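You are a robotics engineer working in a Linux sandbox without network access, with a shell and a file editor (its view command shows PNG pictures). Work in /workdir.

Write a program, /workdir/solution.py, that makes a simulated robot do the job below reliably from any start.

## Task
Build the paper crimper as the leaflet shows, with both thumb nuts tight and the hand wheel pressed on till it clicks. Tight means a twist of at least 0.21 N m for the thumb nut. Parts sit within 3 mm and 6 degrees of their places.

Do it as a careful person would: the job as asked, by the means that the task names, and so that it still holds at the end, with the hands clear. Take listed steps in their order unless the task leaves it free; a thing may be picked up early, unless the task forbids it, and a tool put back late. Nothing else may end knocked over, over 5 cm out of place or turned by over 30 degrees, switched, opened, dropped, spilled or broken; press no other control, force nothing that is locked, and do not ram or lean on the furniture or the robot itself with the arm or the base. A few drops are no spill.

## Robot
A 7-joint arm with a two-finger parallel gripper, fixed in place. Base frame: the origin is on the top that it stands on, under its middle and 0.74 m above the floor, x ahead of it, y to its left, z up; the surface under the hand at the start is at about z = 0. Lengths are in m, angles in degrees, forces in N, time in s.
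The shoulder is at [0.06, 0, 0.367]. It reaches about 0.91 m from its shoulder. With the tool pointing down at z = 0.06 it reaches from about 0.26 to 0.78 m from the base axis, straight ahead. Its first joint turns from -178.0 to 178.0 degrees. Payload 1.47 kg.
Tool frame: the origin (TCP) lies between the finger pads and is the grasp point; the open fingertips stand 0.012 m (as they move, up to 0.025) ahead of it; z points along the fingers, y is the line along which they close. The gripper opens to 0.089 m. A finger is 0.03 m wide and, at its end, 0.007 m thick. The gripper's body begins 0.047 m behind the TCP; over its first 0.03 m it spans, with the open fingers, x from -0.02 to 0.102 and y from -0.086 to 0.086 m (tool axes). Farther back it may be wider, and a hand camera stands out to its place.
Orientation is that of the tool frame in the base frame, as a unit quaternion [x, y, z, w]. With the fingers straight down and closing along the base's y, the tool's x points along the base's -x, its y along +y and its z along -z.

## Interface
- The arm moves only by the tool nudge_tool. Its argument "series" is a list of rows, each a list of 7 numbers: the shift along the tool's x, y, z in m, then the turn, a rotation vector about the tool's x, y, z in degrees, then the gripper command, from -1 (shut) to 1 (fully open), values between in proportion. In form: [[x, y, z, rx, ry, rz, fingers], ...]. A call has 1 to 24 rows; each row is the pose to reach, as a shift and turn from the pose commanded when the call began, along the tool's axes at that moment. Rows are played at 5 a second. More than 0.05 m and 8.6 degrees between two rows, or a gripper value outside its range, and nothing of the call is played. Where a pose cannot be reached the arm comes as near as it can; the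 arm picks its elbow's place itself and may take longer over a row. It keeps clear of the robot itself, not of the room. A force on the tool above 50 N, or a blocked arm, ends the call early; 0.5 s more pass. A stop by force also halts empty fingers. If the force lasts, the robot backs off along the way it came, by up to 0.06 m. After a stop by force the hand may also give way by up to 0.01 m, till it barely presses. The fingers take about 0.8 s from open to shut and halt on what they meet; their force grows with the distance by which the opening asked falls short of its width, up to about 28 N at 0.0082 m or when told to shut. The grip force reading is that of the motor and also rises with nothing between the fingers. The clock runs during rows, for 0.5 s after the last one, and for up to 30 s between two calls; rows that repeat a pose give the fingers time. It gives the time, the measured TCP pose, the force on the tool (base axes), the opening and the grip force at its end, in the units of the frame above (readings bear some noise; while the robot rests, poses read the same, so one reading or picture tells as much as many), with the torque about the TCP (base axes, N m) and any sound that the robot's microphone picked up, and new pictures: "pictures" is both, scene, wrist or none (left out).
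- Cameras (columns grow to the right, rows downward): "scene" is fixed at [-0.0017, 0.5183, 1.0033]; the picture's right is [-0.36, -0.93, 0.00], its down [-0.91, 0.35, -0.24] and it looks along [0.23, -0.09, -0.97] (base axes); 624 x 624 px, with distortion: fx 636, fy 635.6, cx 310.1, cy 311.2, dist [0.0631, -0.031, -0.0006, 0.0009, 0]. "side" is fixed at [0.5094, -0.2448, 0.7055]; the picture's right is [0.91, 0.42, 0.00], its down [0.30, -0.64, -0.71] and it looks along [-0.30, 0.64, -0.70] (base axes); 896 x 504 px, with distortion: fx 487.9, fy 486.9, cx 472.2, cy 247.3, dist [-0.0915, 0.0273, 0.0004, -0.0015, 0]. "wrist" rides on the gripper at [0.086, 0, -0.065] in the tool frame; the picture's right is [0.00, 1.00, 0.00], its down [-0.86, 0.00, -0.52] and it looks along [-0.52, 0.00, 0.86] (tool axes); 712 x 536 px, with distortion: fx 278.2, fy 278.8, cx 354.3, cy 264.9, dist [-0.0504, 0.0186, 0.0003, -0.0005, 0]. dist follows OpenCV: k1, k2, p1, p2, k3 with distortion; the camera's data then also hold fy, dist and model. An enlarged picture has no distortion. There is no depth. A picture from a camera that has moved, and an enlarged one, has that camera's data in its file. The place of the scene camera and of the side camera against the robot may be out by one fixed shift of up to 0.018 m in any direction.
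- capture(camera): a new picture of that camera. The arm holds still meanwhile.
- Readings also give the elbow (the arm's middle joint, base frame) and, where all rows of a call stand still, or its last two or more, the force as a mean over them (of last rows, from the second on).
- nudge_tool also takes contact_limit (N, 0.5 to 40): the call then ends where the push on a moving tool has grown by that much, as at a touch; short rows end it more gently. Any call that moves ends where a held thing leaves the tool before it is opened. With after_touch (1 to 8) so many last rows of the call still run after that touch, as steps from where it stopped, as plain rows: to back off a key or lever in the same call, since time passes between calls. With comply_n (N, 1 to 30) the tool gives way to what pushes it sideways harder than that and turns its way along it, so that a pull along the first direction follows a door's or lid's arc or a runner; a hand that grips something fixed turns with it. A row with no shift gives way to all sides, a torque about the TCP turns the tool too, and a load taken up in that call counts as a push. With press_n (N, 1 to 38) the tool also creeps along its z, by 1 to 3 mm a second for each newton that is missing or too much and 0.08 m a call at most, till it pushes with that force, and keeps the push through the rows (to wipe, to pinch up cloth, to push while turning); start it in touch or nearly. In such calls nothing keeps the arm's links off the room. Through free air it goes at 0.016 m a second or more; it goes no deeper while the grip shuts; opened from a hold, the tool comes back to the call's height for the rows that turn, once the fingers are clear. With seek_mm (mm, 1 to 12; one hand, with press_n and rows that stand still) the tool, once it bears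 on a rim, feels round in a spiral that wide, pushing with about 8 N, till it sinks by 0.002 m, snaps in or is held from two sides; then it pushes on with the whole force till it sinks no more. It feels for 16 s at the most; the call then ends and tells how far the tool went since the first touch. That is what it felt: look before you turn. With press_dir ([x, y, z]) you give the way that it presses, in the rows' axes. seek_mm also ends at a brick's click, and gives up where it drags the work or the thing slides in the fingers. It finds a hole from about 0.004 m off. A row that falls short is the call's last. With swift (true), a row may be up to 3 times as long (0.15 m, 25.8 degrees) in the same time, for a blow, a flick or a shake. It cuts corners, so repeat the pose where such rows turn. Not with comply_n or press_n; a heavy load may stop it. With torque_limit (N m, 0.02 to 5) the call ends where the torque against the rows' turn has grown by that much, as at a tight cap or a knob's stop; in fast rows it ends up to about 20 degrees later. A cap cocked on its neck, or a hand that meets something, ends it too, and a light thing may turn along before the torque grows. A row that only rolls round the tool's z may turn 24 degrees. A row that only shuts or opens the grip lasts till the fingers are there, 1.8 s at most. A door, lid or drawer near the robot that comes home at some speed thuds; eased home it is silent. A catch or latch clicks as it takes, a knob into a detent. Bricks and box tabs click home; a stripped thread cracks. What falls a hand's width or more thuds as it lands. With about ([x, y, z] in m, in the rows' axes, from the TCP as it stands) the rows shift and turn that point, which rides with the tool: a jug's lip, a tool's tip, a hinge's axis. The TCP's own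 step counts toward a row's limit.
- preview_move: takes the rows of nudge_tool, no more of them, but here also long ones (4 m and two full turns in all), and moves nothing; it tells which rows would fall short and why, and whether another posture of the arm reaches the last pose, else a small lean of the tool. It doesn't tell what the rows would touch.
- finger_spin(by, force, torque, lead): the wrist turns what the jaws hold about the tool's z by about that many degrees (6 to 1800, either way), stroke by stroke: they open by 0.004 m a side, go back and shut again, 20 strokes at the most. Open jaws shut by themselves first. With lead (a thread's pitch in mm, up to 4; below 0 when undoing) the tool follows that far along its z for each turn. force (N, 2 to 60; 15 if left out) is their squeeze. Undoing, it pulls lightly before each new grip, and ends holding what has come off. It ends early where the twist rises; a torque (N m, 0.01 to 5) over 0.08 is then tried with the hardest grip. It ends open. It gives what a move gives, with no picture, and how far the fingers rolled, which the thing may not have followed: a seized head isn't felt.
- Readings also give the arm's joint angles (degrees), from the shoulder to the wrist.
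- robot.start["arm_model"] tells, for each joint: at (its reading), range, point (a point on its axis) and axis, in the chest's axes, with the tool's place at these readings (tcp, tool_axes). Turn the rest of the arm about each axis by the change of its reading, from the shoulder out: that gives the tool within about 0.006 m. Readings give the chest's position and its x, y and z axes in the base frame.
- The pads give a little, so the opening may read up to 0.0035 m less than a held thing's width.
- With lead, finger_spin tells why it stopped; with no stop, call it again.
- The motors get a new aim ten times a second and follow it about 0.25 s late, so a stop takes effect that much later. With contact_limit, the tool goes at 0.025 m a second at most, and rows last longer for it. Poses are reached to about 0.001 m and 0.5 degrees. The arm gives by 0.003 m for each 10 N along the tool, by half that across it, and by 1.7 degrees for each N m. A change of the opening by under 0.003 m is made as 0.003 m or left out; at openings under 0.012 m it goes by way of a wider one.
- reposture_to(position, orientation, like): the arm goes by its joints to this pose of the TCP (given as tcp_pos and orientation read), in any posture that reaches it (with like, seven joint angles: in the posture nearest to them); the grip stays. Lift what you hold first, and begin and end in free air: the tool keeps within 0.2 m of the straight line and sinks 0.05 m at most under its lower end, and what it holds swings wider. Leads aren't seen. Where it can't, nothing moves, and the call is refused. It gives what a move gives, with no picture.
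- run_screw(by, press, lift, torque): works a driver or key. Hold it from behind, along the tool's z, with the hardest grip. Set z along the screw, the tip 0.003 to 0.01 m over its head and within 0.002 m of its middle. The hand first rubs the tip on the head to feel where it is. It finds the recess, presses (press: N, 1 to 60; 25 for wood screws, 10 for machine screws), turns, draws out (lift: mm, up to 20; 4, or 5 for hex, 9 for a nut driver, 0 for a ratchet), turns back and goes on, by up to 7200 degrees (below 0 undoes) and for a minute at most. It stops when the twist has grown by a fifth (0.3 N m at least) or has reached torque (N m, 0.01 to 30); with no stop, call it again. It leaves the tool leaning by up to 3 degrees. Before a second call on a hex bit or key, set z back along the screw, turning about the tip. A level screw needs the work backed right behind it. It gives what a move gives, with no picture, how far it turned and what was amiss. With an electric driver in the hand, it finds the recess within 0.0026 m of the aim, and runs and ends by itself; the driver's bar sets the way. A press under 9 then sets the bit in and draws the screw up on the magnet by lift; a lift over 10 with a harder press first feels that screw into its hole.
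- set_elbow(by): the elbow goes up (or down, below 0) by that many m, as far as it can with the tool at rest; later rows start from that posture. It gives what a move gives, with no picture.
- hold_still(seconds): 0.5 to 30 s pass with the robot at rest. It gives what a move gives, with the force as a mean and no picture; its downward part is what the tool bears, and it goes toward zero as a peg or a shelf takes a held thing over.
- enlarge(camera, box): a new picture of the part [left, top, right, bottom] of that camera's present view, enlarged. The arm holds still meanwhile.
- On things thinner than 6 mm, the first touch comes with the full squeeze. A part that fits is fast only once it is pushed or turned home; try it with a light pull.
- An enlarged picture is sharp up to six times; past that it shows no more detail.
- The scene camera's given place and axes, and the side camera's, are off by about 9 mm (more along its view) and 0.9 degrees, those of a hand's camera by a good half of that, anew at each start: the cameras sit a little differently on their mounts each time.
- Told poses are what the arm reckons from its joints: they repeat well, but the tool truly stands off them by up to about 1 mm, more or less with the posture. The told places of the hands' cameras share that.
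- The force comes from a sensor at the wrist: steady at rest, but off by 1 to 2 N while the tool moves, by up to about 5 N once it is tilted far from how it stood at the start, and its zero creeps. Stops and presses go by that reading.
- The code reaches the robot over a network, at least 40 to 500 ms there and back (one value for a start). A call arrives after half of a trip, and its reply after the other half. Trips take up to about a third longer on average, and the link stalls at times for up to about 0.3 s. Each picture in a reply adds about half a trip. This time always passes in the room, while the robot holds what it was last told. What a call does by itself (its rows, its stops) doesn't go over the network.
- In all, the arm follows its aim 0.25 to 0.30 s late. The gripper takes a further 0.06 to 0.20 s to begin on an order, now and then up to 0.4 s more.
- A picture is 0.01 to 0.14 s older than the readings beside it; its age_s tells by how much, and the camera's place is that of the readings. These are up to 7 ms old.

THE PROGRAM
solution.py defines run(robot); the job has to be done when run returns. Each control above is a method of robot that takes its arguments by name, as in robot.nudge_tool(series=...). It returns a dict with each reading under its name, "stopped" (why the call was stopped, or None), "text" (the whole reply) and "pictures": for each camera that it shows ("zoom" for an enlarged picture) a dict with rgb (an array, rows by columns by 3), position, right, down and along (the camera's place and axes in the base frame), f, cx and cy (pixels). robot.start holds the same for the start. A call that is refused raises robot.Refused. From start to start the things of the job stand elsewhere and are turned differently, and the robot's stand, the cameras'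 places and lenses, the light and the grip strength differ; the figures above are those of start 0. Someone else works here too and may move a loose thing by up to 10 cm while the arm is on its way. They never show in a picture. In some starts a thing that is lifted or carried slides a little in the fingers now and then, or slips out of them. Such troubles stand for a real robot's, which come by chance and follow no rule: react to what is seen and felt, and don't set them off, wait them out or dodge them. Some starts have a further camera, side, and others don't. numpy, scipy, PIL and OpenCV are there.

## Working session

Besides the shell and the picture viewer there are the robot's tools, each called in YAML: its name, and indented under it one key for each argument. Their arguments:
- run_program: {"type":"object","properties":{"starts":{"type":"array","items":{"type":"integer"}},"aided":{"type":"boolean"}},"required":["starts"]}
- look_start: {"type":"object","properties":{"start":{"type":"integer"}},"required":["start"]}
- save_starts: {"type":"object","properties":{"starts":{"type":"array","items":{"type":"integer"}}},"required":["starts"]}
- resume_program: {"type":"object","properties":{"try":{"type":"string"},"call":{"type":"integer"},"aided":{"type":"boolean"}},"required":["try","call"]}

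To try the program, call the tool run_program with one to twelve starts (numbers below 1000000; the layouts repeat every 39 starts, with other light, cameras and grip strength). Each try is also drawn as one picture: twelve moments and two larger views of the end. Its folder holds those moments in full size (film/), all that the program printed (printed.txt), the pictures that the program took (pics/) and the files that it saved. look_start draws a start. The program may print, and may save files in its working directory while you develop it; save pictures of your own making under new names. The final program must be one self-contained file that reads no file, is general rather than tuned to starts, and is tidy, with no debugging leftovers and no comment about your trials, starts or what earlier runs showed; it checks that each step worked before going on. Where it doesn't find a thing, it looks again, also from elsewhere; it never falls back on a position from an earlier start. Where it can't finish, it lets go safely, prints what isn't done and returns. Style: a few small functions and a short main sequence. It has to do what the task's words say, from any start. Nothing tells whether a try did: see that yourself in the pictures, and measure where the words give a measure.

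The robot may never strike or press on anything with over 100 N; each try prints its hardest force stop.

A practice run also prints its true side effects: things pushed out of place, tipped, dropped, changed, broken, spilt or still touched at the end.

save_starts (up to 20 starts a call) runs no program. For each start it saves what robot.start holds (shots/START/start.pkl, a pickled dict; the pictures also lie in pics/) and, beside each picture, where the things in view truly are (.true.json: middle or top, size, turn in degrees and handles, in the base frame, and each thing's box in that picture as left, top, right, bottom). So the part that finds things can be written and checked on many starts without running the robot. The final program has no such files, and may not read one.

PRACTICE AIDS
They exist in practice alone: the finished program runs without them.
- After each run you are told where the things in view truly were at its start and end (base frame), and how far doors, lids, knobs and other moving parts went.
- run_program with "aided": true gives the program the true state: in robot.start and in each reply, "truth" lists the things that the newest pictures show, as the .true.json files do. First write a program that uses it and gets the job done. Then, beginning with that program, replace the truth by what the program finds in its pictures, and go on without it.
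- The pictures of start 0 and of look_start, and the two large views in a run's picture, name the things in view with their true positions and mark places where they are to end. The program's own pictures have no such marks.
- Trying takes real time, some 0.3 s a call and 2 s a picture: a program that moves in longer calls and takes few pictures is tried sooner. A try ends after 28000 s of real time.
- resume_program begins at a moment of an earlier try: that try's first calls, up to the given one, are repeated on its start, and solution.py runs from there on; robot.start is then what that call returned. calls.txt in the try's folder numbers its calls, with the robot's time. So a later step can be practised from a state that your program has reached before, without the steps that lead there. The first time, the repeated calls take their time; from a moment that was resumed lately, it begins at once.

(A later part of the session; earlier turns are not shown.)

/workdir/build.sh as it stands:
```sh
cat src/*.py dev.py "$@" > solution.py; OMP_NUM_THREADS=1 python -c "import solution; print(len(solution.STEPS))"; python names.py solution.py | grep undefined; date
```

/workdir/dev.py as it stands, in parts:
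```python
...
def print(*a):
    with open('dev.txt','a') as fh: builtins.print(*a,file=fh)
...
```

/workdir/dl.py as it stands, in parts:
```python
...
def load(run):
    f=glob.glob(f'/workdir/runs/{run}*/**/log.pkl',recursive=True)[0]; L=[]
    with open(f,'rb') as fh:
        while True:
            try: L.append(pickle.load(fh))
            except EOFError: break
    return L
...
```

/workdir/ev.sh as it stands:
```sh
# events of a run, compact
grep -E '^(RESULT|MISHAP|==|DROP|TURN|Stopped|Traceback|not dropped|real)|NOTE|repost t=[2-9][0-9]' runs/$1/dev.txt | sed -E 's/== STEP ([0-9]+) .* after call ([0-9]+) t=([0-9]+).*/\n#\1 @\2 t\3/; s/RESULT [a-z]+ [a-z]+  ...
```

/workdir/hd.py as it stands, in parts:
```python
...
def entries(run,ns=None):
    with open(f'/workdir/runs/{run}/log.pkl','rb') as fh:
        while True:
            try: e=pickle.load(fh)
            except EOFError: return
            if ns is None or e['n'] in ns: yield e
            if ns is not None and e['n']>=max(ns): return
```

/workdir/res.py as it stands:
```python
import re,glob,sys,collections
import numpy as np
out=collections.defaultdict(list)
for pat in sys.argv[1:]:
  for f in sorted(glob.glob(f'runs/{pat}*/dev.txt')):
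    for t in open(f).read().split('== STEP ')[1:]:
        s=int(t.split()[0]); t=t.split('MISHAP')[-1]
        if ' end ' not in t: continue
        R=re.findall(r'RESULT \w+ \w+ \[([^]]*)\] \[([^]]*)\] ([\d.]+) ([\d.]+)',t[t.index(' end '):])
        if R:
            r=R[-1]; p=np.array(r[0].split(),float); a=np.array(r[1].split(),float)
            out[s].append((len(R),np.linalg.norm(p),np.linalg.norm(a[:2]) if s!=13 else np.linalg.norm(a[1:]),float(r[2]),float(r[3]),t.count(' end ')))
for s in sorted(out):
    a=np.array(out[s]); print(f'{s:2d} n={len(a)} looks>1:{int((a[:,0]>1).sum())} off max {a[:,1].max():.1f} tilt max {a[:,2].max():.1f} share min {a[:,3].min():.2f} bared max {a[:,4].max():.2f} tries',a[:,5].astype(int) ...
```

View /workdir/runs/028_start410/film.png

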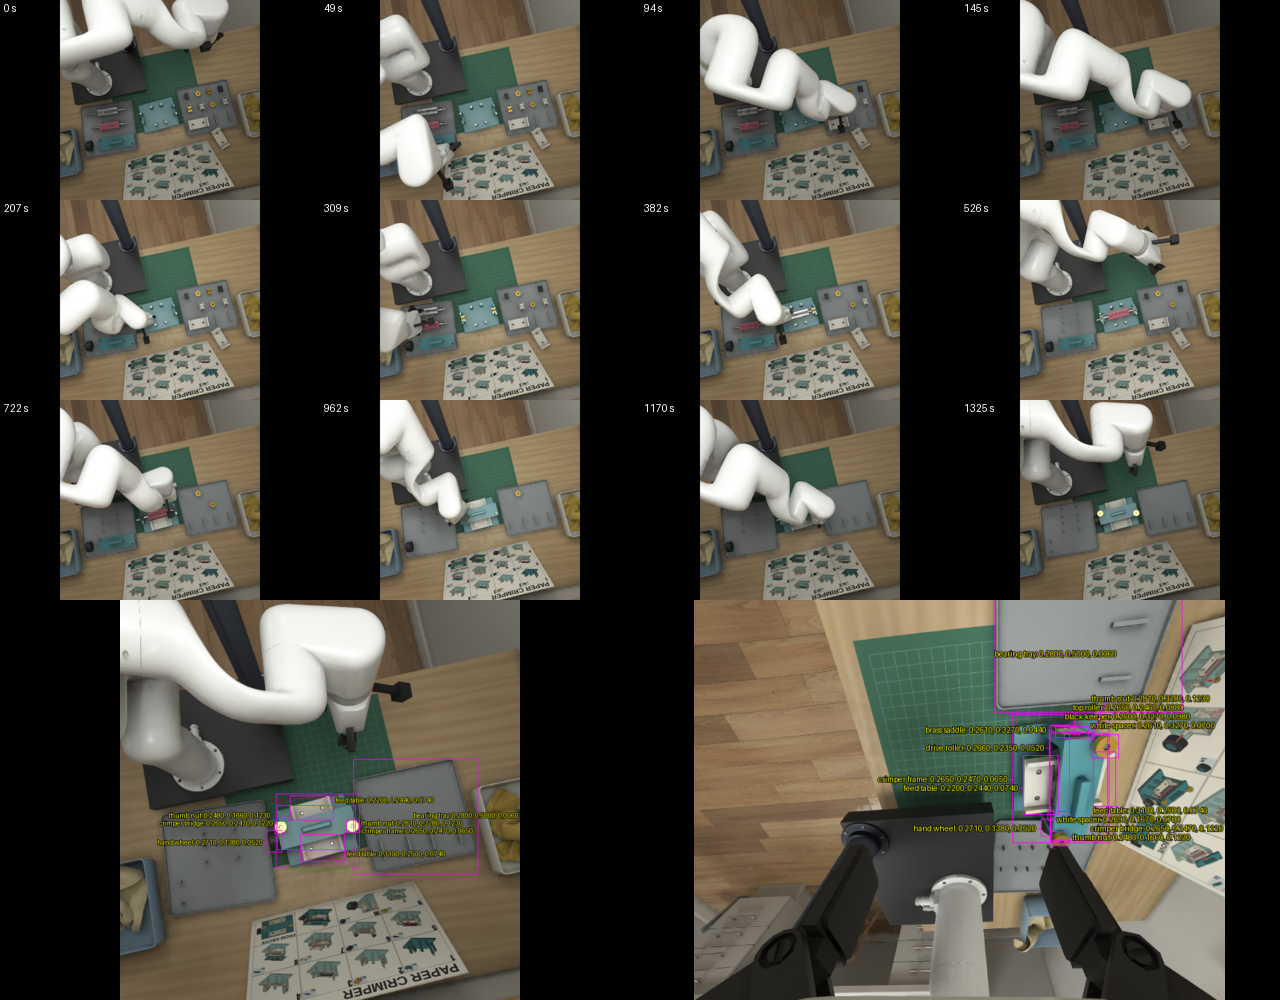

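```bash
cd /workdir && cat chk.sh; grep -h -i "twist" runs/02[3-7]_start*/dev.txt | sed -E 's/^\[[0-9]+\] *//; s/[0-9]{2,}(\.[0-9]+)?/N/g' | cut -c1-230 | sort | uniq -c | sort -rn | head -20; cat dev.py | head -120
```

```text
python res.py $1 | awk '{o=($6>2.1); t=0; for(i=17;i<=NF;i++){v=$i; gsub(/[^0-9]/,"",v); if(v+0>6)t=1}; if(o||t||$3!="looks>1:0")print}'
for d in runs/$1_*; do echo "$d twist:$(grep -c 'rose to the torque' $d/dev.txt) snap:$(grep -c 'heard: snap' $d/dev.txt) reach:$(grep -c 'out of reach' $d/dev.txt) cal:$(grep calibration $d/dev.txt | cut -c13-16 | tr '\n' ' ')"; sh ev.sh $(basename $d) "" 2000 | grep -v '^#13 [^M]*snap|R[^|]*|real' | sed -E 's/\[[0-9]+\] repost[^|]*\|//g' | cut -c1-400; done; date
      1    [N] finger_spin STOP the twist at the wrist rose to the torque asked for [1.0, -0.8, 0.1] [0.N, 0.N, 0.N]
      1    [N] finger_spin STOP the twist at the wrist rose to the torque asked for [0.7, -0.2, -0.3] [0.N, 0.N, 0.N]
      1    [N] finger_spin STOP the twist at the wrist rose to the torque asked for [0.6, 0.2, 0.1] [-0.N, 0.N, 0.N]
      1    [N] finger_spin STOP the twist at the wrist rose to the torque asked for [0.6, 0.2, 0.0] [-0.N, 0.1, -0.N]
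      1    [N] finger_spin STOP the twist at the wrist rose to the torque asked for [0.6, 0.2, -0.1] [-0.N, 0.N, -0.N]
      1    [N] finger_spin STOP the twist at the wrist rose to the torque asked for [0.6, 0.0, -0.3] [-0.N, 0.N, 0.0]
      1    [N] finger_spin STOP the twist at the wrist rose to the torque asked for [0.6, -0.2, 0.5] [0.N, 0.N, 0.0]
      1    [N] finger_spin STOP the twist at the wrist rose to the torque asked for [0.5, 0.2, -0.5] [-0.N, 0.N, 0.0]
      1    [N] finger_spin STOP the twist at the wrist rose to the torque asked for [0.5, 0.1, 0.2] [-0.N, 0.N, -0.N]
      1    [N] finger_spin STOP the twist at the wrist rose to the torque asked for [0.5, -0.5, 0.1] [0.N, 0.N, 0.N]
      1    [N] finger_spin STOP the twist at the wrist rose to the torque asked for [0.4, 0.4, 0.2] [-0.N, 0.N, -0.N]
      1    [N] finger_spin STOP the twist at the wrist rose to the torque asked for [0.4, 0.3, -0.5] [-0.N, 0.N, -0.N]
      1    [N] finger_spin STOP the twist at the wrist rose to the torque asked for [0.4, 0.1, 0.2] [-0.N, 0.N, -0.N]
      1    [N] finger_spin STOP the twist at the wrist rose to the torque asked for [0.4, 0.0, -0.1] [0.N, 0.N, -0.N]
      1    [N] finger_spin STOP the twist at the wrist rose to the torque asked for [0.4, -0.2, -0.2] [0.N, 0.N, 0.0]
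      1    [N] finger_spin STOP the twist at the wrist rose to the torque asked for [0.3, 0.8, -0.6] [-0.N, 0.N, 0.0]
      1    [N] finger_spin STOP the twist at the wrist rose to the torque asked for [0.3, 0.5, 0.3] [-0.N, 0.N, -0.N]
      1    [N] finger_spin STOP the twist at the wrist rose to the torque asked for [0.3, 0.4, 0.3] [-0.N, 0.N, -0.N]
      1    [N] finger_spin STOP the twist at the wrist rose to the torque asked for [0.3, 0.4, -0.2] [-0.N, 0.N, 0.N]
      1    [N] finger_spin STOP the twist at the wrist rose to the torque asked for [0.3, 0.3, 0.2] [-0.N, 0.N, 0.0]


# ================================================================ dev only
import pickle, time as _time, os, builtins, traceback
from PIL import Image
np.set_printoptions(precision=2, suppress=True, linewidth=200)
def print(*a):
    with open('dev.txt','a') as fh: builtins.print(*a,file=fh)
class Logged:
    def __init__(s,robot):
        s._r=robot; s.start=robot.start; s.Refused=robot.Refused; s.n=0; s.truth={}
        s.write(robot.start,'start',{})
    def write(s,r,name,kw):
        e={k:v for k,v in r.items() if k!='pictures'}
        e['call']=name; e['n']=s.n; e['args']=kw
        e['pictures']={c:{k:(v if k!='rgb' else cv2.imencode('.jpg',v,[1,96])[1]) for k,v in p.items()} for c,p in (r.get('pictures') or {}).items()}
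        with open('log.pkl','ab') as fh: pickle.dump(e,fh)
    def __getattr__(s,name):
        f=getattr(s._r,name)
        def call(**kw):
            r=f(**kw); s.n+=1; DEV['n']=s.n
            s.write(r,name,kw)
            st=r.get('stopped')
            if name=='reposture_to' and r['clock']-DEV.get('t',0)>9: print(f'   [{s.n}] repost t={r["clock"]-DEV.get("t",0):.1f}',np.round(r['joint angles']),np.round(np.array(r['tcp_pos'])-kw['position'],4)*1000)
            DEV['t']=r.get('clock',DEV.get('t',0))
            if st: print(f'   [{s.n}] {name} STOP',st[:24] if 'as much as was asked' in st else st[:200],r.get('contact_force'),r.get('ft_torque'))
            for l in r.get('text','').split('\n'):
                if 'sound' in l or 'heard' in l or 'click' in l or 'thud' in l or 'out of reach' in l: print(f'   [{s.n}] NOTE',l)
            return r
        return call
DEV={'n':0,'k':0}
def _err(tag,held):
    job,step=DEV['bench'],DEV['step']
    e=inv(job.frame@step.place)@job.arm.tool@held; print(f"   [{DEV['n']}] {tag}",e[:3,3]*1000,turn_of(e),job.arm.now['contact_force'],job.arm.opening)
_short_of=short_of
def short_of(bench,step,held):
    import sys
    name=sys._getframe(1).f_code.co_name
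    if name!='do': _err({'put_in':'end','tighten':'spin','press_on':'press'}[name],held)
    return _short_of(bench,step,held)
_persist=persist
def persist(bench,kind,action):
    DEV['bench']=bench
    if kind is not FRAME:
        DEV['step']=step=STEPS[len(bench.done)]
        print(f"== STEP {len(bench.done)} {step.kind.name} after call {DEV['n']} t={bench.arm.now['clock']}")
        pickle.dump((bench.arm.camera.mount,bench.frame,len(bench.done)),open(f"state{len(bench.done)}.pkl",'wb'))
    def act():
        try: return action()
        except Mishap: raise
        except ValueError: print(traceback.format_exc()); raise
    return _persist(bench,kind,act)
def _mishap(self,text):
    Exception.__init__(self,text); print('MISHAP',text)
    if text.startswith('with the'): builtins.print('Stopped',text)
Mishap.__init__=_mishap
_calibrate=calibrate
def calibrate(camera,sightings):
    r=_calibrate(camera,sightings); print('calibration',r[1]); return r
_off_place=Bench.off_place
def off_place(self,step,view,*a):
    DEV['fits']=[]
    r=_off_place(self,step,view,*a)
    T,share=max(((T,s) for k,T,s in DEV['fits'] if k is step.kind),key=lambda x:x[1]); off=inv(self.frame@step.place)@T
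    print('RESULT',step.kind.name,off[:3,3]*1000,turn_of(off),round(share,2),bared(view,step.kind,T,self.crimper))
    return r
Bench.off_place=off_place
_rearrange0=rearrange
def rearrange(bench,kind,T):
    print('TURN',kind.name,T[:3,3],T[2,:3]); _rearrange0(bench,kind,T)
DEV['fits']=[]
_fit=fit
def fit(views,kind,T,spread,others=(),axes=np.eye(3)):
    T2,share=_fit(views,kind,T,spread,others,axes)
    DEV['k']+=1; DEV['fits'].append((kind,T2,share))
    d=np.r_[(apply(T2,kind.middle)-apply(T,kind.middle))@axes*1000,turn_of(T2@inv(T))@axes]
    print(f"   [{DEV['n']}] f {kind.name.split()[1]} {share:.2f} by {d.round(1)} at {(T2[:3,3]*1000).round(1)} {yaw_of(T2):.1f}")
    if DEV.get('last')==(DEV['n'],kind): DEV['k']-=1
    DEV['last']=(DEV['n'],kind)
    v=views[-1]; im=v.rgb.copy()
    _,uv,n=v.edges(kind,T2,others)
    if len(uv):
        off,found=nearest_edges(v.contrast(uv,n,4))
        for a,o,g in zip(uv,off,found): cv2.circle(im,tuple((a*16).astype(int)),14,(255,255,0) if g and abs(o)<1.5 else (255,0,0),-1,cv2.LINE_AA,4)
    Image.fromarray(im).save(f"fit{DEV['n']:03d}{kind.name.split()[1]}.jpg",quality=80)
    return T2,share
_run=run
def run(robot):
    t0=_time.time()
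    try: _run(Logged(robot))
    except Exception: print(traceback.format_exc()); builtins.print(traceback.format_exc()[-300:])
    print('real',_time.time()-t0)
```

```bash
cd /workdir && grep -h "finger_spin STOP" runs/*_start*/dev.txt | sed -E 's/^ *\[[0-9]+\] *//; s/\[.*//; s/[0-9]+(\.[0-9]+)?/N/g' | cut -c1-200 | sort | uniq -c | sort -rn | head; cat hd.py; timeout 60 python - <<'E'
import pickle
with open('runs/027_start400/log.pkl','rb') as f:
    while True:
        try: e=pickle.load(f)
        except EOFError: break
        if e['call']=='finger_spin' and e['stopped']: print(e['text'][:900]); print([k for k in e]); print('---')
E
```

```text
    125 finger_spin STOP the twist at the wrist rose to the torque asked for 
      2 finger_spin STOP the wrist has no room to roll 
      1 finger_spin STOP the arm was blocked (arm near the robot's body); the commanded pose is now the measured one 
import pickle
def entries(run,ns=None):
    with open(f'/workdir/runs/{run}/log.pkl','rb') as fh:
        while True:
            try: e=pickle.load(fh)
            except EOFError: return
            if ns is None or e['n'] in ns: yield e
            if ns is not None and e['n']>=max(ns): return
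clock: 1065.3
tcp_pos: [0.2325, 0.2627, 0.1464]
orientation: [0.972, 0.236, -0.007, -0.001]
contact_force: [-1.1, 0.3, 0.4]
mean force: [-1.06, 0.49, 0.4]
ft_torque: [-0.05, -0.16, 0.01]
opening: 0.0391
grip_force: 0.0
joint angles: [26.7, -8.0, 31.7, 159.9, 10.5, 27.9, 21.5]
elbow: [0.051, 0.0259, 0.6629]
chest position: [-0.0001, 0.0, 0.367]
chest axes: [[1.0, 0.0, 0.0], [0.0, 1.0, 0.0], [0.0, 0.0, 1.0]]
fingers rolled: 246.0
strokes: 4
stopped: the twist at the wrist rose to the torque asked for
['stopped', 'text', 'clock', 'tcp_pos', 'orientation', 'contact_force', 'mean force', 'ft_torque', 'opening', 'grip_force', 'joint angles', 'elbow', 'chest position', 'chest axes', 'fingers rolled', 'strokes', 'call', 'n', 'args', 'pictures']
---
clock: 1264.9
tcp_pos: [0.2535, 0.4259, 0.1475]
orientation: [1.0, 0.03, -0.001, -0.004]
contact_force: [-1.1, 0.1, 0.5]
mean force: [-0.81, 0.04, 0.37]
ft_torque: [-0.02, -0.17, -0.01]
opening: 0.0423
grip_force: 0.1
joint angles: [49.2, 17.1, 16.1, 129.2, -7.8, 34.2, 67.6]
elbow: [0.1372, 0.1109, 0.6319]
chest position: [-0.0001, 0.0, 0.367]
chest axes: [[1.0, 0.0, 0.0], [0.0, 1.0, 0.0], [0.0, 0.0, 1.0]]
fingers rolled: 123.0
strokes: 3
stopped: the twist at the wrist rose to the torque asked for
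['stopped', 'text', 'clock', 'tcp_pos', 'orientation', 'contact_force', 'mean force', 'ft_torque', 'opening', 'grip_force', 'joint angles', 'elbow', 'chest position', 'chest axes', 'fingers rolled', 'strokes', 'call', 'n', 'args', 'pictures']
---
```

```bash
cd /workdir && grep -l "finger_spin STOP the wrist has no\|finger_spin STOP the arm was" runs/*_start*/dev.txt; df -h /workdir | tail -1; sh build.sh; tail -3 solution.py
```

```text
runs/015_start53/dev.txt
runs/026_start395/dev.txt
/dev/vda        252G   11G   71G  14% /
14
undefined set()
    try: _run(Logged(robot))
    except Exception: print(traceback.format_exc()); builtins.print(traceback.format_exc()[-300:])
    print('real',_time.time()-t0)
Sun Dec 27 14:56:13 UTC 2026
```

run_program:
  starts: [420,421,422,423,424,425,426,427,428,429]
  aided: false

```text
start 420: the program ran to its end; ended at 1323 s after 501 calls; force stops 0; side effects: none; picture: runs/029_start420/film.png
truly, at the start (base frame, m): crimper frame middle [0.234, 0.342, 0.065], turned -88.0 degrees; brass saddle middle [0.215, 0.628, 0.012], turned -91.0 degrees; brass saddle middle [0.283, 0.507, 0.012], turned -91.0 degrees; white spacer middle [0.285, 0.687, 0.022], turned -91.0 degrees; white spacer middle [0.284, 0.567, 0.022], turned -91.0 degrees; black keeper middle [0.213, 0.508, 0.013], turned -91.0 degrees; black keeper middle [0.215, 0.688, 0.013], turned -91.0 degrees; drive roller middle [0.202, 0.082, 0.022], turned -178.0 degrees; top roller middle [0.274, 0.096, 0.022], turned -178.0 degrees; feed table middle [0.439, 0.678, 0.019], turned 60.0 degrees; feed table middle [0.141, 0.606, 0.01], turned -90.0 degrees; crimper bridge middle [0.359, 0.121, 0.018], turned -88.0 degrees; thumb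 nut middle [0.285, 0.627, 0.012], turned 179.0 degrees; thumb nut middle [0.214, 0.568, 0.012], turned 179.0 degrees; hand wheel middle [0.363, -0.009, 0.029], turned -178.0 degrees; roller tray middle [0.285, 0.088, 0.01], turned -88.0 degrees
truly, at the end (base frame, m): crimper frame middle [0.234, 0.342, 0.065], turned -88.0 degrees; brass saddle middle [0.232, 0.422, 0.044], turned 92.0 degrees; brass saddle middle [0.237, 0.262, 0.044], turned -88.0 degrees; white spacer middle [0.237, 0.262, 0.07], turned -88.0 degrees; white spacer middle [0.232, 0.422, 0.07], turned 92.0 degrees; black keeper middle [0.231, 0.422, 0.098], turned 92.0 degrees; black keeper middle [0.236, 0.262, 0.098], turned -88.0 degrees; drive roller middle [0.235, 0.33, 0.052], turned -178.0 degrees; top roller middle [0.234, 0.341, 0.088], turned -178.0 degrees; feed table middle [0.189, 0.34, 0.074], turned -89.0 degrees; feed table middle [0.279, 0.344, 0.074], turned -88.0 degrees; crimper bridge middle [0.235, 0.343, 0.122], turned -88.0 degrees; thumb nut middle [0.217, 0.261, 0.123], turned 87.0 degrees; thumb nut middle [0.251, 0.423, 0.123], turned -111.0 degrees; hand wheel middle [0.238, 0.233, 0.052], turned -178.0 degrees

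start 421: the program ran to its end; ended at 1190 s after 460 calls; force stops 0; side effects: none; picture: runs/029_start421/film.png
truly, at the start (base frame, m): crimper frame middle [0.407, 0.089, 0.065], turned -138.0 degrees; brass saddle middle [0.587, 0.304, 0.012], turned -135.0 degrees; brass saddle middle [0.552, 0.17, 0.012], turned -135.0 degrees; white spacer middle [0.679, 0.297, 0.022], turned -135.0 degrees; white spacer middle [0.594, 0.212, 0.022], turned -135.0 degrees; black keeper middle [0.502, 0.219, 0.013], turned -135.0 degrees; black keeper middle [0.629, 0.346, 0.013], turned -135.0 degrees; drive roller middle [0.201, -0.083, 0.022], turned 135.0 degrees; top roller middle [0.261, -0.127, 0.022], turned 135.0 degrees; feed table middle [0.764, 0.219, 0.022], turned 114.0 degrees; feed table middle [0.662, 0.165, 0.022], turned 71.0 degrees; crimper bridge middle [0.337, -0.172, 0.018], turned -135.0 degrees; thumb nut middle [0.636, 0.255, 0.012], turned 135.0 degrees; thumb nut middle [0.544, 0.262, 0.012], turned 135.0 degrees; hand wheel middle [0.244, -0.263, 0.029], turned 135.0 degrees; roller tray middle [0.263, -0.14, 0.01], turned -135.0 degrees
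truly, at the end (base frame, m): crimper frame middle [0.408, 0.089, 0.065], turned -137.0 degrees; brass saddle middle [0.348, 0.035, 0.044], turned -137.0 degrees; brass saddle middle [0.467, 0.143, 0.044], turned 42.0 degrees; white spacer middle [0.467, 0.143, 0.07], turned 43.0 degrees; white spacer middle [0.349, 0.035, 0.07], turned -137.0 degrees; black keeper middle [0.349, 0.035, 0.098], turned -137.0 degrees; black keeper middle [0.467, 0.143, 0.098], turned 43.0 degrees; drive roller middle [0.399, 0.081, 0.052], turned 133.0 degrees; top roller middle [0.408, 0.089, 0.088], turned 133.0 degrees; feed table middle [0.377, 0.123, 0.074], turned 43.0 degrees; feed table middle [0.439, 0.056, 0.074], turned 42.0 degrees; crimper bridge middle [0.408, 0.089, 0.122], turned -138.0 degrees; thumb nut middle [0.335, 0.05, 0.123], turned 38.0 degrees; thumb nut middle [0.48, 0.128, 0.123], turned -140.0 degrees; hand wheel middle [0.327, 0.015, 0.052], turned 133.0 degrees

start 422: the program ran to its end; ended at 1226 s after 468 calls; force stops 0; side effects: none; picture: runs/029_start422/film.png
truly, at the start (base frame, m): crimper frame middle [0.235, 0.247, 0.065], turned -89.0 degrees; brass saddle middle [0.211, 0.535, 0.012], turned -91.0 degrees; brass saddle middle [0.278, 0.414, 0.012], turned -91.0 degrees; white spacer middle [0.282, 0.594, 0.022], turned -91.0 degrees; white spacer middle [0.279, 0.474, 0.022], turned -91.0 degrees; black keeper middle [0.208, 0.416, 0.013], turned -91.0 degrees; black keeper middle [0.212, 0.595, 0.013], turned -91.0 degrees; drive roller middle [0.199, -0.011, 0.022], turned 178.0 degrees; top roller middle [0.272, -0.003, 0.022], turned 178.0 degrees; feed table middle [0.361, 0.567, 0.022],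 turned -91.0 degrees; feed table middle [0.358, 0.437, 0.022], turned -91.0 degrees; crimper bridge middle [0.359, 0.016, 0.018], turned -92.0 degrees; thumb nut middle [0.281, 0.534, 0.012], turned 179.0 degrees; thumb nut middle [0.209, 0.476, 0.012], turned 179.0 degrees; hand wheel middle [0.352, -0.115, 0.029], turned 178.0 degrees; bearing tray middle [0.29, 0.504, 0.006], turned -91.0 degrees
truly, at the end (base frame, m): crimper frame middle [0.235, 0.247, 0.065], turned -89.0 degrees; brass saddle middle [0.233, 0.327, 0.044], turned 91.0 degrees; brass saddle middle [0.237, 0.167, 0.044], turned -89.0 degrees; white spacer middle [0.233, 0.327, 0.07], turned 91.0 degrees; white spacer middle [0.237, 0.167, 0.07], turned -88.0 degrees; black keeper middle [0.233, 0.327, 0.098], turned 92.0 degrees; black keeper middle [0.237, 0.167, 0.098], turned -88.0 degrees; drive roller middle [0.236, 0.236, 0.052], turned -179.0 degrees; top roller middle [0.235, 0.246, 0.088], turned -178.0 degrees; feed table middle [0.19, 0.246, 0.074], turned 91.0 degrees; feed table middle [0.28, 0.249, 0.074], turned 92.0 degrees; crimper bridge middle [0.235, 0.246, 0.122], turned -89.0 degrees; thumb nut middle [0.253, 0.328, 0.123], turned -91.0 degrees; thumb nut middle [0.217, 0.167, 0.123], turned 82.0 degrees; hand wheel middle [0.238, 0.138, 0.052], turned -179.0 degrees; bearing tray middle [0.29, 0.504, 0.006], turned -91.0 degrees

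start 423: the program ran to its end; ended at 1470 s after 510 calls; force stops 0; side effects: none; picture: runs/029_start423/film.png
truly, at the start (base frame, m): crimper frame middle [0.233, 0.245, 0.065], turned -85.0 degrees; brass saddle middle [0.2, 0.53, 0.012], turned -90.0 degrees; brass saddle middle [0.27, 0.41, 0.012], turned -90.0 degrees; white spacer middle [0.27, 0.59, 0.022], turned -90.0 degrees; white spacer middle [0.27, 0.47, 0.022], turned -90.0 degrees; black keeper middle [0.2, 0.41, 0.013], turned -90.0 degrees; black keeper middle [0.2, 0.59, 0.013], turned -90.0 degrees; drive roller middle [0.201, -0.016, 0.022], turned 180.0 degrees; top roller middle [0.274, -0.005, 0.022], turned 180.0 degrees; feed table middle [0.436, 0.56, 0.018], turned 136.0 degrees; feed table middle [0.331, 0.54, 0.021], turned 82.0 degrees; crimper bridge middle [0.36, 0.017, 0.018], turned -90.0 degrees; thumb nut middle [0.27, 0.53, 0.012], turned 180.0 degrees; thumb nut middle [0.2, 0.47, 0.012], turned 180.0 degrees; hand wheel middle [0.358, -0.114, 0.029], turned 180.0 degrees; crimper leaflet middle [0.556, 0.257, 0.133], turned -94.0 degrees
truly, at the end (base frame, m): crimper frame middle [0.233, 0.245, 0.065], turned -85.0 degrees; brass saddle middle [0.226, 0.325, 0.044], turned 95.0 degrees; brass saddle middle [0.239, 0.165, 0.044], turned -85.0 degrees; white spacer middle [0.239, 0.166, 0.07], turned -85.0 degrees; white spacer middle [0.226, 0.325, 0.07], turned 95.0 degrees; black keeper middle [0.226, 0.325, 0.098], turned 95.0 degrees; black keeper middle [0.239, 0.166, 0.098], turned -85.0 degrees; drive roller middle [0.234, 0.234, 0.052], turned -175.0 degrees; top roller middle [0.232, 0.246, 0.088], turned 5.0 degrees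; feed table middle [0.277, 0.249, 0.074], turned -85.0 degrees; feed table middle [0.188, 0.242, 0.074], turned -85.0 degrees; crimper bridge middle [0.232, 0.245, 0.122], turned -85.0 degrees; thumb nut middle [0.219, 0.164, 0.123], turned 92.0 degrees; thumb nut middle [0.246, 0.326, 0.123], turned -87.0 degrees; hand wheel middle [0.242, 0.137, 0.052], turned -175.0 degrees; bearing tray middle [0.28, 0.5, 0.006], turned -90.0 degrees

start 424: the program ran to its end; ended at 1353 s after 462 calls; force stops 0; side effects: none; picture: runs/029_start424/film.png
truly, at the start (base frame, m): crimper frame middle [0.25, 0.338, 0.065], turned -86.0 degrees; brass saddle middle [0.205, 0.633, 0.012], turned -90.0 degrees; brass saddle middle [0.275, 0.513, 0.012], turned -90.0 degrees; white spacer middle [0.275, 0.693, 0.022], turned -90.0 degrees; white spacer middle [0.275, 0.573, 0.022], turned -90.0 degrees; black keeper middle [0.205, 0.513, 0.013], turned -90.0 degrees; black keeper middle [0.205, 0.693, 0.013], turned -90.0 degrees; drive roller middle [0.201, 0.084, 0.022], turned 180.0 degrees; top roller middle [0.274, 0.095, 0.022], turned 180.0 degrees; feed table middle [0.355, 0.667, 0.022], turned -90.0 degrees; feed table middle [0.424, 0.689, 0.018], turned 90.0 degrees; crimper bridge middle [0.36, 0.117, 0.018], turned -90.0 degrees; thumb nut middle [0.275, 0.633, 0.012], turned 180.0 degrees; thumb nut middle [0.205, 0.573, 0.012], turned 180.0 degrees; hand wheel middle [0.358, -0.014, 0.029], turned 180.0 degrees; bearing tray middle [0.285, 0.602, 0.006], turned -90.0 degrees
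truly, at the end (base frame, m): crimper frame middle [0.25, 0.338, 0.065], turned -86.0 degrees; brass saddle middle [0.245, 0.418, 0.044], turned 94.0 degrees; brass saddle middle [0.256, 0.258, 0.044], turned -86.0 degrees; white spacer middle [0.256, 0.258, 0.07], turned -86.0 degrees; white spacer middle [0.245, 0.418, 0.07], turned 94.0 degrees; black keeper middle [0.245, 0.418, 0.098], turned 94.0 degrees; black keeper middle [0.256, 0.258, 0.098], turned -86.0 degrees; drive roller middle [0.252, 0.327, 0.052], turned -176.0 degrees; top roller middle [0.251, 0.338, 0.088], turned -176.0 degrees; feed table middle [0.295, 0.341, 0.074], turned -86.0 degrees; feed table middle [0.206, 0.335, 0.074], turned -86.0 degrees; crimper bridge middle [0.251, 0.338, 0.122], turned -86.0 degrees; thumb nut middle [0.265, 0.419, 0.123], turned -29.0 degrees; thumb nut middle [0.236, 0.257, 0.123], turned 66.0 degrees; hand wheel middle [0.258, 0.229, 0.052], turned -176.0 degrees

start 425: the program ran to its end; ended at 1453 s after 502 calls; force stops 0; side effects: none; picture: runs/029_start425/film.png
truly, at the start (base frame, m): crimper frame middle [0.226, 0.303, 0.065], turned -89.0 degrees; brass saddle middle [0.2, 0.58, 0.012], turned -90.0 degrees; brass saddle middle [0.27, 0.46, 0.012], turned -90.0 degrees; white spacer middle [0.27, 0.64, 0.022], turned -90.0 degrees; white spacer middle [0.27, 0.52, 0.022], turned -90.0 degrees; black keeper middle [0.2, 0.46, 0.013], turned -90.0 degrees; black keeper middle [0.2, 0.64, 0.013], turned -90.0 degrees; drive roller middle [0.193, 0.028, 0.022], turned -179.0 degrees; top roller middle [0.266, 0.04, 0.022], turned -179.0 degrees; feed table middle [0.439, 0.634, 0.017], turned -62.0 degrees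; feed table middle [0.122, 0.582, 0.016], turned 75.0 degrees; crimper bridge middle [0.351, 0.064, 0.018], turned -89.0 degrees; thumb nut middle [0.27, 0.58, 0.012], turned 180.0 degrees; thumb nut middle [0.2, 0.52, 0.012], turned 180.0 degrees; hand wheel middle [0.352, -0.067, 0.029], turned -179.0 degrees; bearing tray middle [0.28, 0.55, 0.006], turned -90.0 degrees
truly, at the end (base frame, m): crimper frame middle [0.225, 0.303, 0.065], turned -89.0 degrees; brass saddle middle [0.224, 0.383, 0.044], turned 91.0 degrees; brass saddle middle [0.228, 0.223, 0.044], turned -89.0 degrees; white spacer middle [0.228, 0.223, 0.07], turned -89.0 degrees; white spacer middle [0.224, 0.383, 0.07], turned 91.0 degrees; black keeper middle [0.223, 0.383, 0.098], turned 91.0 degrees; black keeper middle [0.228, 0.223, 0.098], turned -89.0 degrees; drive roller middle [0.226, 0.292, 0.052], turned -179.0 degrees; top roller middle [0.226, 0.303, 0.088], turned -179.0 degrees; feed table middle [0.181, 0.301, 0.074], turned 91.0 degrees; feed table middle [0.27, 0.304, 0.074], turned 91.0 degrees; crimper bridge middle [0.226, 0.304, 0.122], turned -89.0 degrees; thumb nut middle [0.244, 0.383, 0.123], turned -86.0 degrees; thumb nut middle [0.207, 0.222, 0.123], turned 84.0 degrees; hand wheel middle [0.229, 0.195, 0.052], turned -179.0 degrees; bearing tray middle [0.28, 0.55, 0.006], turned -90.0 degrees

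start 426: the program ran to its end; ended at 1165 s after 460 calls; force stops 0; side effects: none; picture: runs/029_start426/film.png
truly, at the start (base frame, m): crimper frame middle [0.246, 0.295, 0.065], turned -92.0 degrees; brass saddle middle [0.2, 0.58, 0.012], turned -90.0 degrees; brass saddle middle [0.27, 0.46, 0.012], turned -90.0 degrees; white spacer middle [0.27, 0.64, 0.022], turned -90.0 degrees; white spacer middle [0.27, 0.52, 0.022], turned -90.0 degrees; black keeper middle [0.2, 0.46, 0.013], turned -90.0 degrees; black keeper middle [0.2, 0.64, 0.013], turned -90.0 degrees; drive roller middle [0.201, 0.034, 0.022], turned 180.0 degrees; top roller middle [0.274, 0.045, 0.022], turned 180.0 degrees; feed table middle [0.35, 0.615, 0.022], turned -90.0 degrees; feed table middle [0.45, 0.598, 0.017], turned -171.0 degrees; crimper bridge middle [0.36, 0.067, 0.018], turned -90.0 degrees; thumb nut middle [0.27, 0.58, 0.012], turned 180.0 degrees; thumb nut middle [0.2, 0.52, 0.012], turned 180.0 degrees; hand wheel middle [0.358, -0.064, 0.029], turned 180.0 degrees; bearing tray middle [0.28, 0.55, 0.006], turned -90.0 degrees
truly, at the end (base frame, m): crimper frame middle [0.246, 0.295, 0.065], turned -92.0 degrees; brass saddle middle [0.249, 0.376, 0.044], turned 88.0 degrees; brass saddle middle [0.243, 0.215, 0.044], turned -92.0 degrees; white spacer middle [0.243, 0.215, 0.07], turned -92.0 degrees; white spacer middle [0.249, 0.376, 0.07], turned 88.0 degrees; black keeper middle [0.249, 0.376, 0.098], turned 88.0 degrees; black keeper middle [0.243, 0.215, 0.098], turned -92.0 degrees; drive roller middle [0.246, 0.285, 0.052], turned 178.0 degrees; top roller middle [0.246, 0.297, 0.088], turned 178.0 degrees; feed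 table middle [0.291, 0.294, 0.074], turned -92.0 degrees; feed table middle [0.201, 0.297, 0.074], turned 88.0 degrees; crimper bridge middle [0.247, 0.296, 0.122], turned -92.0 degrees; thumb nut middle [0.269, 0.375, 0.123], turned -93.0 degrees; thumb nut middle [0.223, 0.216, 0.123], turned 60.0 degrees; hand wheel middle [0.242, 0.187, 0.052], turned 178.0 degrees; bearing tray middle [0.28, 0.55, 0.006], turned -90.0 degrees

start 427: the program ran to its end; ended at 1188 s after 458 calls; force stops 0; side effects: none; picture: runs/029_start427/film.png
truly, at the start (base frame, m): crimper frame middle [0.25, 0.282, 0.065], turned -89.0 degrees; brass saddle middle [0.192, 0.58, 0.012], turned -91.0 degrees; brass saddle middle [0.26, 0.459, 0.012], turned -91.0 degrees; white spacer middle [0.262, 0.639, 0.022], turned -91.0 degrees; white spacer middle [0.261, 0.519, 0.022], turned -91.0 degrees; black keeper middle [0.19, 0.46, 0.013], turned -91.0 degrees; black keeper middle [0.192, 0.64, 0.013], turned -91.0 degrees; drive roller middle [0.201, 0.034, 0.022], turned 180.0 degrees; top roller middle [0.274, 0.045, 0.022], turned 180.0 degrees; feed table middle [0.395, 0.631, 0.022], turned -114.0 degrees; feed table middle [0.384, 0.47, 0.022], turned -85.0 degrees; crimper bridge middle [0.36, 0.067, 0.018], turned -90.0 degrees; thumb nut middle [0.262, 0.579, 0.012], turned 179.0 degrees; thumb nut middle [0.191, 0.52, 0.012], turned 179.0 degrees; hand wheel middle [0.358, -0.064, 0.029], turned 180.0 degrees; roller tray middle [0.285, 0.037, 0.01], turned -90.0 degrees
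truly, at the end (base frame, m): crimper frame middle [0.25, 0.282, 0.065], turned -89.0 degrees; brass saddle middle [0.249, 0.362, 0.044], turned 91.0 degrees; brass saddle middle [0.252, 0.202, 0.044], turned -89.0 degrees; white spacer middle [0.249, 0.362, 0.07], turned 91.0 degrees; white spacer middle [0.252, 0.202, 0.07], turned -89.0 degrees; black keeper middle [0.248, 0.362, 0.098], turned 91.0 degrees; black keeper middle [0.252, 0.202, 0.098], turned -89.0 degrees; drive roller middle [0.251, 0.271, 0.052], turned -179.0 degrees; top roller middle [0.251, 0.282, 0.088], turned -179.0 degrees; feed table middle [0.206, 0.281, 0.074], turned 91.0 degrees; feed table middle [0.296, 0.283, 0.074], turned -89.0 degrees; crimper bridge middle [0.251, 0.283, 0.122], turned -89.0 degrees; thumb nut middle [0.232, 0.201, 0.123], turned 95.0 degrees; thumb nut middle [0.269, 0.362, 0.123], turned -113.0 degrees; hand wheel middle [0.253, 0.173, 0.052], turned -179.0 degrees; bearing tray middle [0.271, 0.549, 0.006], turned -91.0 degrees

start 428: the program ran to its end; ended at 1670 s after 633 calls; force stops 0; side effects: none; picture: runs/029_start428/film.png
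truly, at the start (base frame, m): crimper frame middle [0.231, 0.344, 0.065], turned -98.0 degrees; brass saddle middle [0.2, 0.63, 0.012], turned -90.0 degrees; brass saddle middle [0.27, 0.51, 0.012], turned -90.0 degrees; white spacer middle [0.27, 0.69, 0.022], turned -90.0 degrees; white spacer middle [0.27, 0.57, 0.022], turned -90.0 degrees; black keeper middle [0.2, 0.51, 0.013], turned -90.0 degrees; black keeper middle [0.2, 0.69, 0.013], turned -90.0 degrees; drive roller middle [0.201, 0.084, 0.022], turned 180.0 degrees; top roller middle [0.274, 0.095, 0.022], turned 180.0 degrees; feed table middle [0.168, 0.783, 0.01], turned -178.0 degrees; feed table middle [0.424, 0.672, 0.019], turned -4.0 degrees; crimper bridge middle [0.36, 0.117, 0.018], turned -90.0 degrees; thumb nut middle [0.27, 0.63, 0.012], turned 180.0 degrees; thumb nut middle [0.2, 0.57, 0.012], turned 180.0 degrees; hand wheel middle [0.358, -0.014, 0.029], turned 180.0 degrees; bearing tray middle [0.28, 0.6, 0.006], turned -90.0 degrees
truly, at the end (base frame, m): crimper frame middle [0.231, 0.344, 0.065], turned -98.0 degrees; brass saddle middle [0.242, 0.424, 0.044], turned 82.0 degrees; brass saddle middle [0.219, 0.265, 0.044], turned 82.0 degrees; white spacer middle [0.242, 0.424, 0.07], turned 82.0 degrees; white spacer middle [0.219, 0.265, 0.07], turned -98.0 degrees; black keeper middle [0.242, 0.424, 0.098], turned 82.0 degrees; black keeper middle [0.219, 0.265, 0.098], turned -98.0 degrees; drive roller middle [0.229, 0.332, 0.052], turned 172.0 degrees; top roller middle [0.231, 0.343, 0.088], turned 172.0 degrees; feed table middle [0.275, 0.338, 0.074], turned -98.0 degrees; feed table middle [0.186, 0.351, 0.074], turned -99.0 degrees; crimper bridge middle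 [0.231, 0.345, 0.122], turned -98.0 degrees; thumb nut middle [0.199, 0.268, 0.123], turned 170.0 degrees; thumb nut middle [0.262, 0.421, 0.123], turned -120.0 degrees; hand wheel middle [0.215, 0.235, 0.052], turned 172.0 degrees

start 429: the program ran to its end; ended at 1187 s after 452 calls; force stops 0; side effects: none; picture: runs/029_start429/film.png
truly, at the start (base frame, m): crimper frame middle [0.242, 0.335, 0.065], turned -94.0 degrees; brass saddle middle [0.2, 0.63, 0.012], turned -90.0 degrees; brass saddle middle [0.27, 0.51, 0.012], turned -90.0 degrees; white spacer middle [0.27, 0.69, 0.022], turned -90.0 degrees; white spacer middle [0.27, 0.57, 0.022], turned -90.0 degrees; black keeper middle [0.2, 0.51, 0.013], turned -90.0 degrees; black keeper middle [0.2, 0.69, 0.013], turned -90.0 degrees; drive roller middle [0.201, 0.084, 0.022], turned 180.0 degrees; top roller middle [0.274, 0.095, 0.022], turned 180.0 degrees; feed table middle [0.359, 0.568, 0.022], turned 54.0 degrees; feed table middle [0.112, 0.712, 0.017], turned 45.0 degrees; crimper bridge middle [0.36, 0.117, 0.018], turned -90.0 degrees; thumb nut middle [0.27, 0.63, 0.012], turned 180.0 degrees; thumb nut middle [0.2, 0.57, 0.012], turned 180.0 degrees; hand wheel middle [0.358, -0.014, 0.029], turned 180.0 degrees; crimper leaflet middle [0.556, 0.377, 0.133], turned -83.0 degrees
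truly, at the end (base frame, m): crimper frame middle [0.242, 0.335, 0.065], turned -94.0 degrees; brass saddle middle [0.247, 0.415, 0.044], turned 86.0 degrees; brass saddle middle [0.237, 0.255, 0.044], turned -94.0 degrees; white spacer middle [0.237, 0.255, 0.07], turned -93.0 degrees; white spacer middle [0.247, 0.415, 0.07], turned 86.0 degrees; black keeper middle [0.247, 0.415, 0.098], turned 86.0 degrees; black keeper middle [0.237, 0.255, 0.098], turned -94.0 degrees; drive roller middle [0.241, 0.325, 0.052], turned 176.0 degrees; top roller middle [0.242, 0.334, 0.088], turned 177.0 degrees; feed table middle [0.197, 0.338, 0.074], turned -93.0 degrees; feed table middle [0.286, 0.332, 0.074], turned -94.0 degrees; crimper bridge middle [0.242, 0.335, 0.122], turned -94.0 degrees; thumb nut middle [0.267, 0.413, 0.123], turned -91.0 degrees; thumb nut middle [0.217, 0.256, 0.123], turned 58.0 degrees; hand wheel middle [0.235, 0.227, 0.052], turned 176.0 degrees
```

```bash
cd /workdir && cp final.py solution.py && md5sum solution.py final.py && sh chk.sh 029 2>&1 | head -60
```

```text
35d02ee6597b39805244c425cebd1b33  solution.py
35d02ee6597b39805244c425cebd1b33  final.py
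 2 n=10 looks>1:0 off max 0.8 tilt max 0.4 share min 0.72 bared max 0.80 tries [1 1 1 9 1 1 1 1 1 1]
runs/029_start420 twist:2 snap:1 reach:0 cal:2.24 
#3 @135 t280|M:is not where it was seen|R[-0.07 0.1 0.11]0.97,0.41
runs/029_start421 twist:2 snap:1 reach:0 cal:2.52 
runs/029_start422 twist:2 snap:1 reach:0 cal:1.45 
runs/029_start423 twist:2 snap:1 reach:4 cal:1.53 
|#0 @46 t92|M:is not where it was seen|R[ 0.12 -0.5 -0.28]0.89,0
#2 @127 t292| [151] NOTE out of reach, approached as far as the arm can: row 1 (row 1: joint 1 at its end (1 is at the shoulder); short by 0.004 m and 0.0 degrees)| [154] NOTE out of reach, approached as far as the arm can: row 3 (row 3: joint 1 at its end (1 is at the shoulder); short by 0.003 m and 0.0 degrees)| [158] NOTE out of reach, approached as far as the arm can: row 5 (row 5: joint 1 at 
runs/029_start424 twist:2 snap:1 reach:0 cal:1.54 
runs/029_start425 twist:2 snap:1 reach:0 cal:3.10 
#7 @259 t590|M:is not where it was seen|R[-0.06 -0.52 -0.77]0.9,0.23
runs/029_start426 twist:2 snap:1 reach:0 cal:3.07 
runs/029_start427 twist:2 snap:1 reach:0 cal:1.58 
runs/029_start428 twist:2 snap:1 reach:0 cal:2.54 
|#0 @46 t78| [59] NOTE heard: thud|M:slipped out of the fingers|R[ 3.66 -4.09 -1.43]0.57,1.0|TURN brass saddle [0.24 0.52 0.02] [-0.01 -0. -1. ]|MISHAP the fingers met something|R[ 3.6 -4.23 -0.9 ]0.59,1.0|TURN brass saddle [0.24 0.52 0.02] [-0.02 -0.01 -1. ]|TURN brass saddle [0.05 0.42 0.02] [-0.01 -0. -1. ]|TURN brass saddle [0.04 0.43 0.02] [0. 1. 0.01]|R[-0.28 -0.18 -0.53]0.95,0
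runs/029_start429 twist:2 snap:1 reach:0 cal:2.30 
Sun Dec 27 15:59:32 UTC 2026
```

```bash
cd /workdir && awk '/== STEP 2 /,/== STEP 3 /' runs/029_start423/dev.txt | grep -v " f roller" | cut -c1-190 | head -60; timeout 60 python - <<'E'
from hd import entries
import numpy as np
for e in entries('029_start423',set(range(138,196))):
    if 'joint angles' in e and e['call']!='enlarge': print(e['n'],e['call'][:6],np.round(e['tcp_pos'],4),e['joint angles'],'REACH' if 'out of reach' in e['text'] else '')
E
```

```text
== STEP 2 drive roller after call 127 t=292.9
   [133] repost t=9.1 [  5. -38. -15. 168. -12.  50. -86.] [0.7 0.1 0.4]
   [144] f frame 0.80 by [-0.1 -0.1 -0.   0.   0.  -0. ] at [233.3 245.    0.1] -85.0
   [148] f frame 0.80 by [-0.3 -0.1 -0.  -0.   0.   0. ] at [233. 245.   0.] -84.9
   [151] NOTE out of reach, approached as far as the arm can: row 1 (row 1: joint 1 at its end (1 is at the shoulder); short by 0.004 m and 0.0 degrees)
   [151] end [0.03 0.27 7.24] [0.13 0.42 0.33] [0.2, 0.1, -3.0] 0.0361
   [154] NOTE out of reach, approached as far as the arm can: row 3 (row 3: joint 1 at its end (1 is at the shoulder); short by 0.003 m and 0.0 degrees)
   [154] end [ 0.98 -0.87  7.8 ] [-0.2   0.02 -0.21] [0.2, 0.2, -2.9] 0.0361
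   [158] NOTE out of reach, approached as far as the arm can: row 5 (row 5: joint 1 at its end (1 is at the shoulder); short by 0.003 m and 0.0 degrees)
   [158] end [1.22 0.72 4.15] [-0.42  0.61 -0.26] [0.2, 0.4, -3.2] 0.0361
   [161] NOTE out of reach, approached as far as the arm can: row 2 (row 2: joint 1 at its end (1 is at the shoulder); short by 0.004 m and 0.0 degrees)
   [161] end [ 0.56 -1.74  6.84] [-0.03  0.43  0.35] [-0.2, 0.1, -3.3] 0.0361
   [164] f frame 0.77 by [ 0.2  0.2 -0.  -0.   0.   0. ] at [233.1 245.1   0. ] -84.9
   [168] end [-0.42  0.57 -0.12] [-0.1   0.18  0.03] [-0.2, 0.0, -1.9] 0.0361
   [172] f frame 0.82 by [-0.1 -0.2 -0.1  0.   0.  -0.1] at [233.  245.   -0.1] -85.0
RESULT drive roller [-0.6   0.48 -0.04] [ 0.06 -0.02 -0.05] 0.73 0.8
== STEP 3 white spacer after call 172 t=413.0
139 nudge_ [ 0.2078 -0.01    0.0412] [15.2, 13.1, -18.2, 169.4, 39.4, 24.1, -130.7] 
140 nudge_ [ 0.2076 -0.0098  0.1006] [14.4, -11.6, -30.6, 174.3, 2.0, 38.1, -104.3] 
141 nudge_ [ 0.3102 -0.0161  0.22  ] [8.9, -37.9, -14.2, 167.7, -11.4, 50.1, -83.1] 
142 repost [0.234  0.2407 0.2204] [76.7, -26.9, -23.9, 159.6, -14.8, 46.3, -29.6] 
143 nudge_ [0.2336 0.2405 0.2194] [76.7, -26.8, -23.9, 159.7, -14.8, 46.1, -29.6] 
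146 nudge_ [0.2338 0.2406 0.2206] [76.7, -27.0, -23.8, 159.7, -14.7, 46.3, -29.6] 
147 nudge_ [0.2331 0.24   0.1451] [84.2, -16.9, -39.7, 171.5, -5.0, 13.5, -44.9] 
149 nudge_ [0.2332 0.2403 0.1366] [88.4, -14.4, -43.0, 171.5, -1.8, 10.9, -47.3] 
150 nudge_ [0.2334 0.2399 0.0797] [173.9, -13.7, -124.1, 169.6, 16.9, -6.7, -64.0] 
151 nudge_ [0.2335 0.24   0.0798] [173.9, -13.7, -124.1, 169.6, 16.9, -6.7, -64.0] REACH
152 nudge_ [0.2335 0.2398 0.0812] [172.3, -13.3, -122.6, 169.8, 16.7, -6.3, -63.8] 
153 nudge_ [0.2326 0.2403 0.082 ] [172.9, -12.6, -122.5, 169.6, 17.2, -5.4, -63.0] 
154 nudge_ [0.2325 0.2391 0.0804] [173.8, -13.0, -123.6, 169.7, 17.2, -5.9, -63.2] REACH
155 nudge_ [0.232  0.2392 0.0819] [172.1, -12.5, -121.9, 169.8, 17.0, -5.4, -62.9] 
156 nudge_ [0.2338 0.2402 0.0826] [173.8, -12.0, -123.2, 169.5, 17.1, -5.2, -63.1] 
157 nudge_ [0.2341 0.2397 0.0782] [175.9, -13.6, -126.1, 169.2, 16.9, -6.0, -63.9] 
158 nudge_ [0.2342 0.2388 0.0767] [174.7, -14.7, -125.7, 169.5, 16.7, -7.3, -64.2] REACH
159 nudge_ [0.2345 0.2387 0.0784] [173.3, -14.3, -124.4, 169.6, 16.4, -6.8, -64.0] 
160 nudge_ [0.2317 0.2394 0.0798] [173.7, -13.5, -123.7, 169.9, 16.6, -6.7, -63.5] 
161 nudge_ [0.2316 0.2393 0.0794] [174.1, -13.6, -124.1, 169.9, 16.6, -6.9, -63.6] REACH
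162 nudge_ [0.2319 0.2395 0.0816] [172.4, -12.8, -122.3, 169.9, 16.6, -5.8, -62.9] 
163 nudge_ [0.2325 0.2398 0.1461] [82.0, -17.1, -36.8, 171.7, -3.3, 13.8, -46.1] 
165 nudge_ [0.2338 0.2409 0.1365] [87.2, -13.9, -40.9, 171.4, 0.8, 10.8, -49.2] 
166 nudge_ [0.2325 0.2412 0.0763] [91.8, 11.1, -27.6, 159.2, 90.2, 11.2, -118.9] 
167 nudge_ [0.2325 0.2411 0.0764] [91.8, 11.1, -27.6, 159.2, 90.1, 11.2, -118.9] 
168 nudge_ [0.2339 0.2406 0.0725] [91.2, 12.4, -27.5, 158.4, 93.1, 12.1, -122.1] 
169 nudge_ [0.2339 0.2409 0.0721] [91.1, 12.5, -27.5, 158.3, 93.2, 12.2, -122.2] 
170 nudge_ [0.2336 0.2412 0.165 ] [62.9, -19.8, -12.9, 170.9, 13.5, 19.7, -56.7] 
171 nudge_ [0.2338 0.2412 0.1952] [58.9, -27.3, -9.9, 169.8, 9.4, 28.2, -53.1] 
173 nudge_ [0.2333 0.2413 0.2197] [54.2, -24.6, 0.0, 159.8, 0.2, 45.0, -40.7] 
174 repost [0.0982 0.4388 0.3301] [57.6, -27.0, 31.2, 153.3, 36.8, 17.9, -26.9] 
175 nudge_ [0.0985 0.4385 0.3298] [57.6, -27.0, 31.1, 153.4, 36.8, 17.9, -27.0] 
178 repost [0.2719 0.5897 0.2196] [73.9, 36.3, -4.9, 84.2, 3.5, 59.6, 68.1] 
179 nudge_ [0.2705 0.5891 0.1205] [73.4, 44.6, -3.9, 87.5, 3.9, 47.9, 68.0] 
181 nudge_ [0.27   0.5895 0.1163] [73.8, 45.2, -4.2, 87.3, 3.5, 47.6, 68.4] 
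182 nudge_ [0.2707 0.5901 0.0504] [73.3, 52.9, -3.6, 85.6, 3.8, 41.5, 68.3] 
184 nudge_ [0.2707 0.5898 0.0503] [73.2, 52.8, -3.5, 85.8, 3.9, 41.5, 68.3] 
185 nudge_ [0.2705 0.589  0.1106] [73.3, 45.7, -3.7, 87.5, 3.4, 46.9, 68.5] 
186 nudge_ [0.2708 0.5891 0.2205] [73.3, 36.1, -3.9, 84.3, 2.4, 59.6, 69.1] 
187 repost [0.2444 0.1689 0.2195] [32.4, -37.8, 11.2, 168.0, 9.3, 49.6, 30.1] 
188 nudge_ [0.2445 0.169  0.2204] [32.3, -38.1, 11.8, 168.1, 9.2, 49.7, 31.0] 
191 nudge_ [0.2448 0.1691 0.2204] [32.3, -37.4, 11.4, 167.5, 9.1, 50.1, 30.3] 
192 nudge_ [0.2398 0.1655 0.1651] [32.5, -27.4, 12.9, 172.5, 10.8, 35.3, 30.4] 
194 nudge_ [0.2406 0.1651 0.1566] [32.5, -25.6, 13.2, 173.5, 10.7, 31.9, 30.1] 
195 nudge_ [0.2405 0.1658 0.1015] [29.8, -7.3, 15.6, 173.9, 8.5, 13.2, 32.4] 
```

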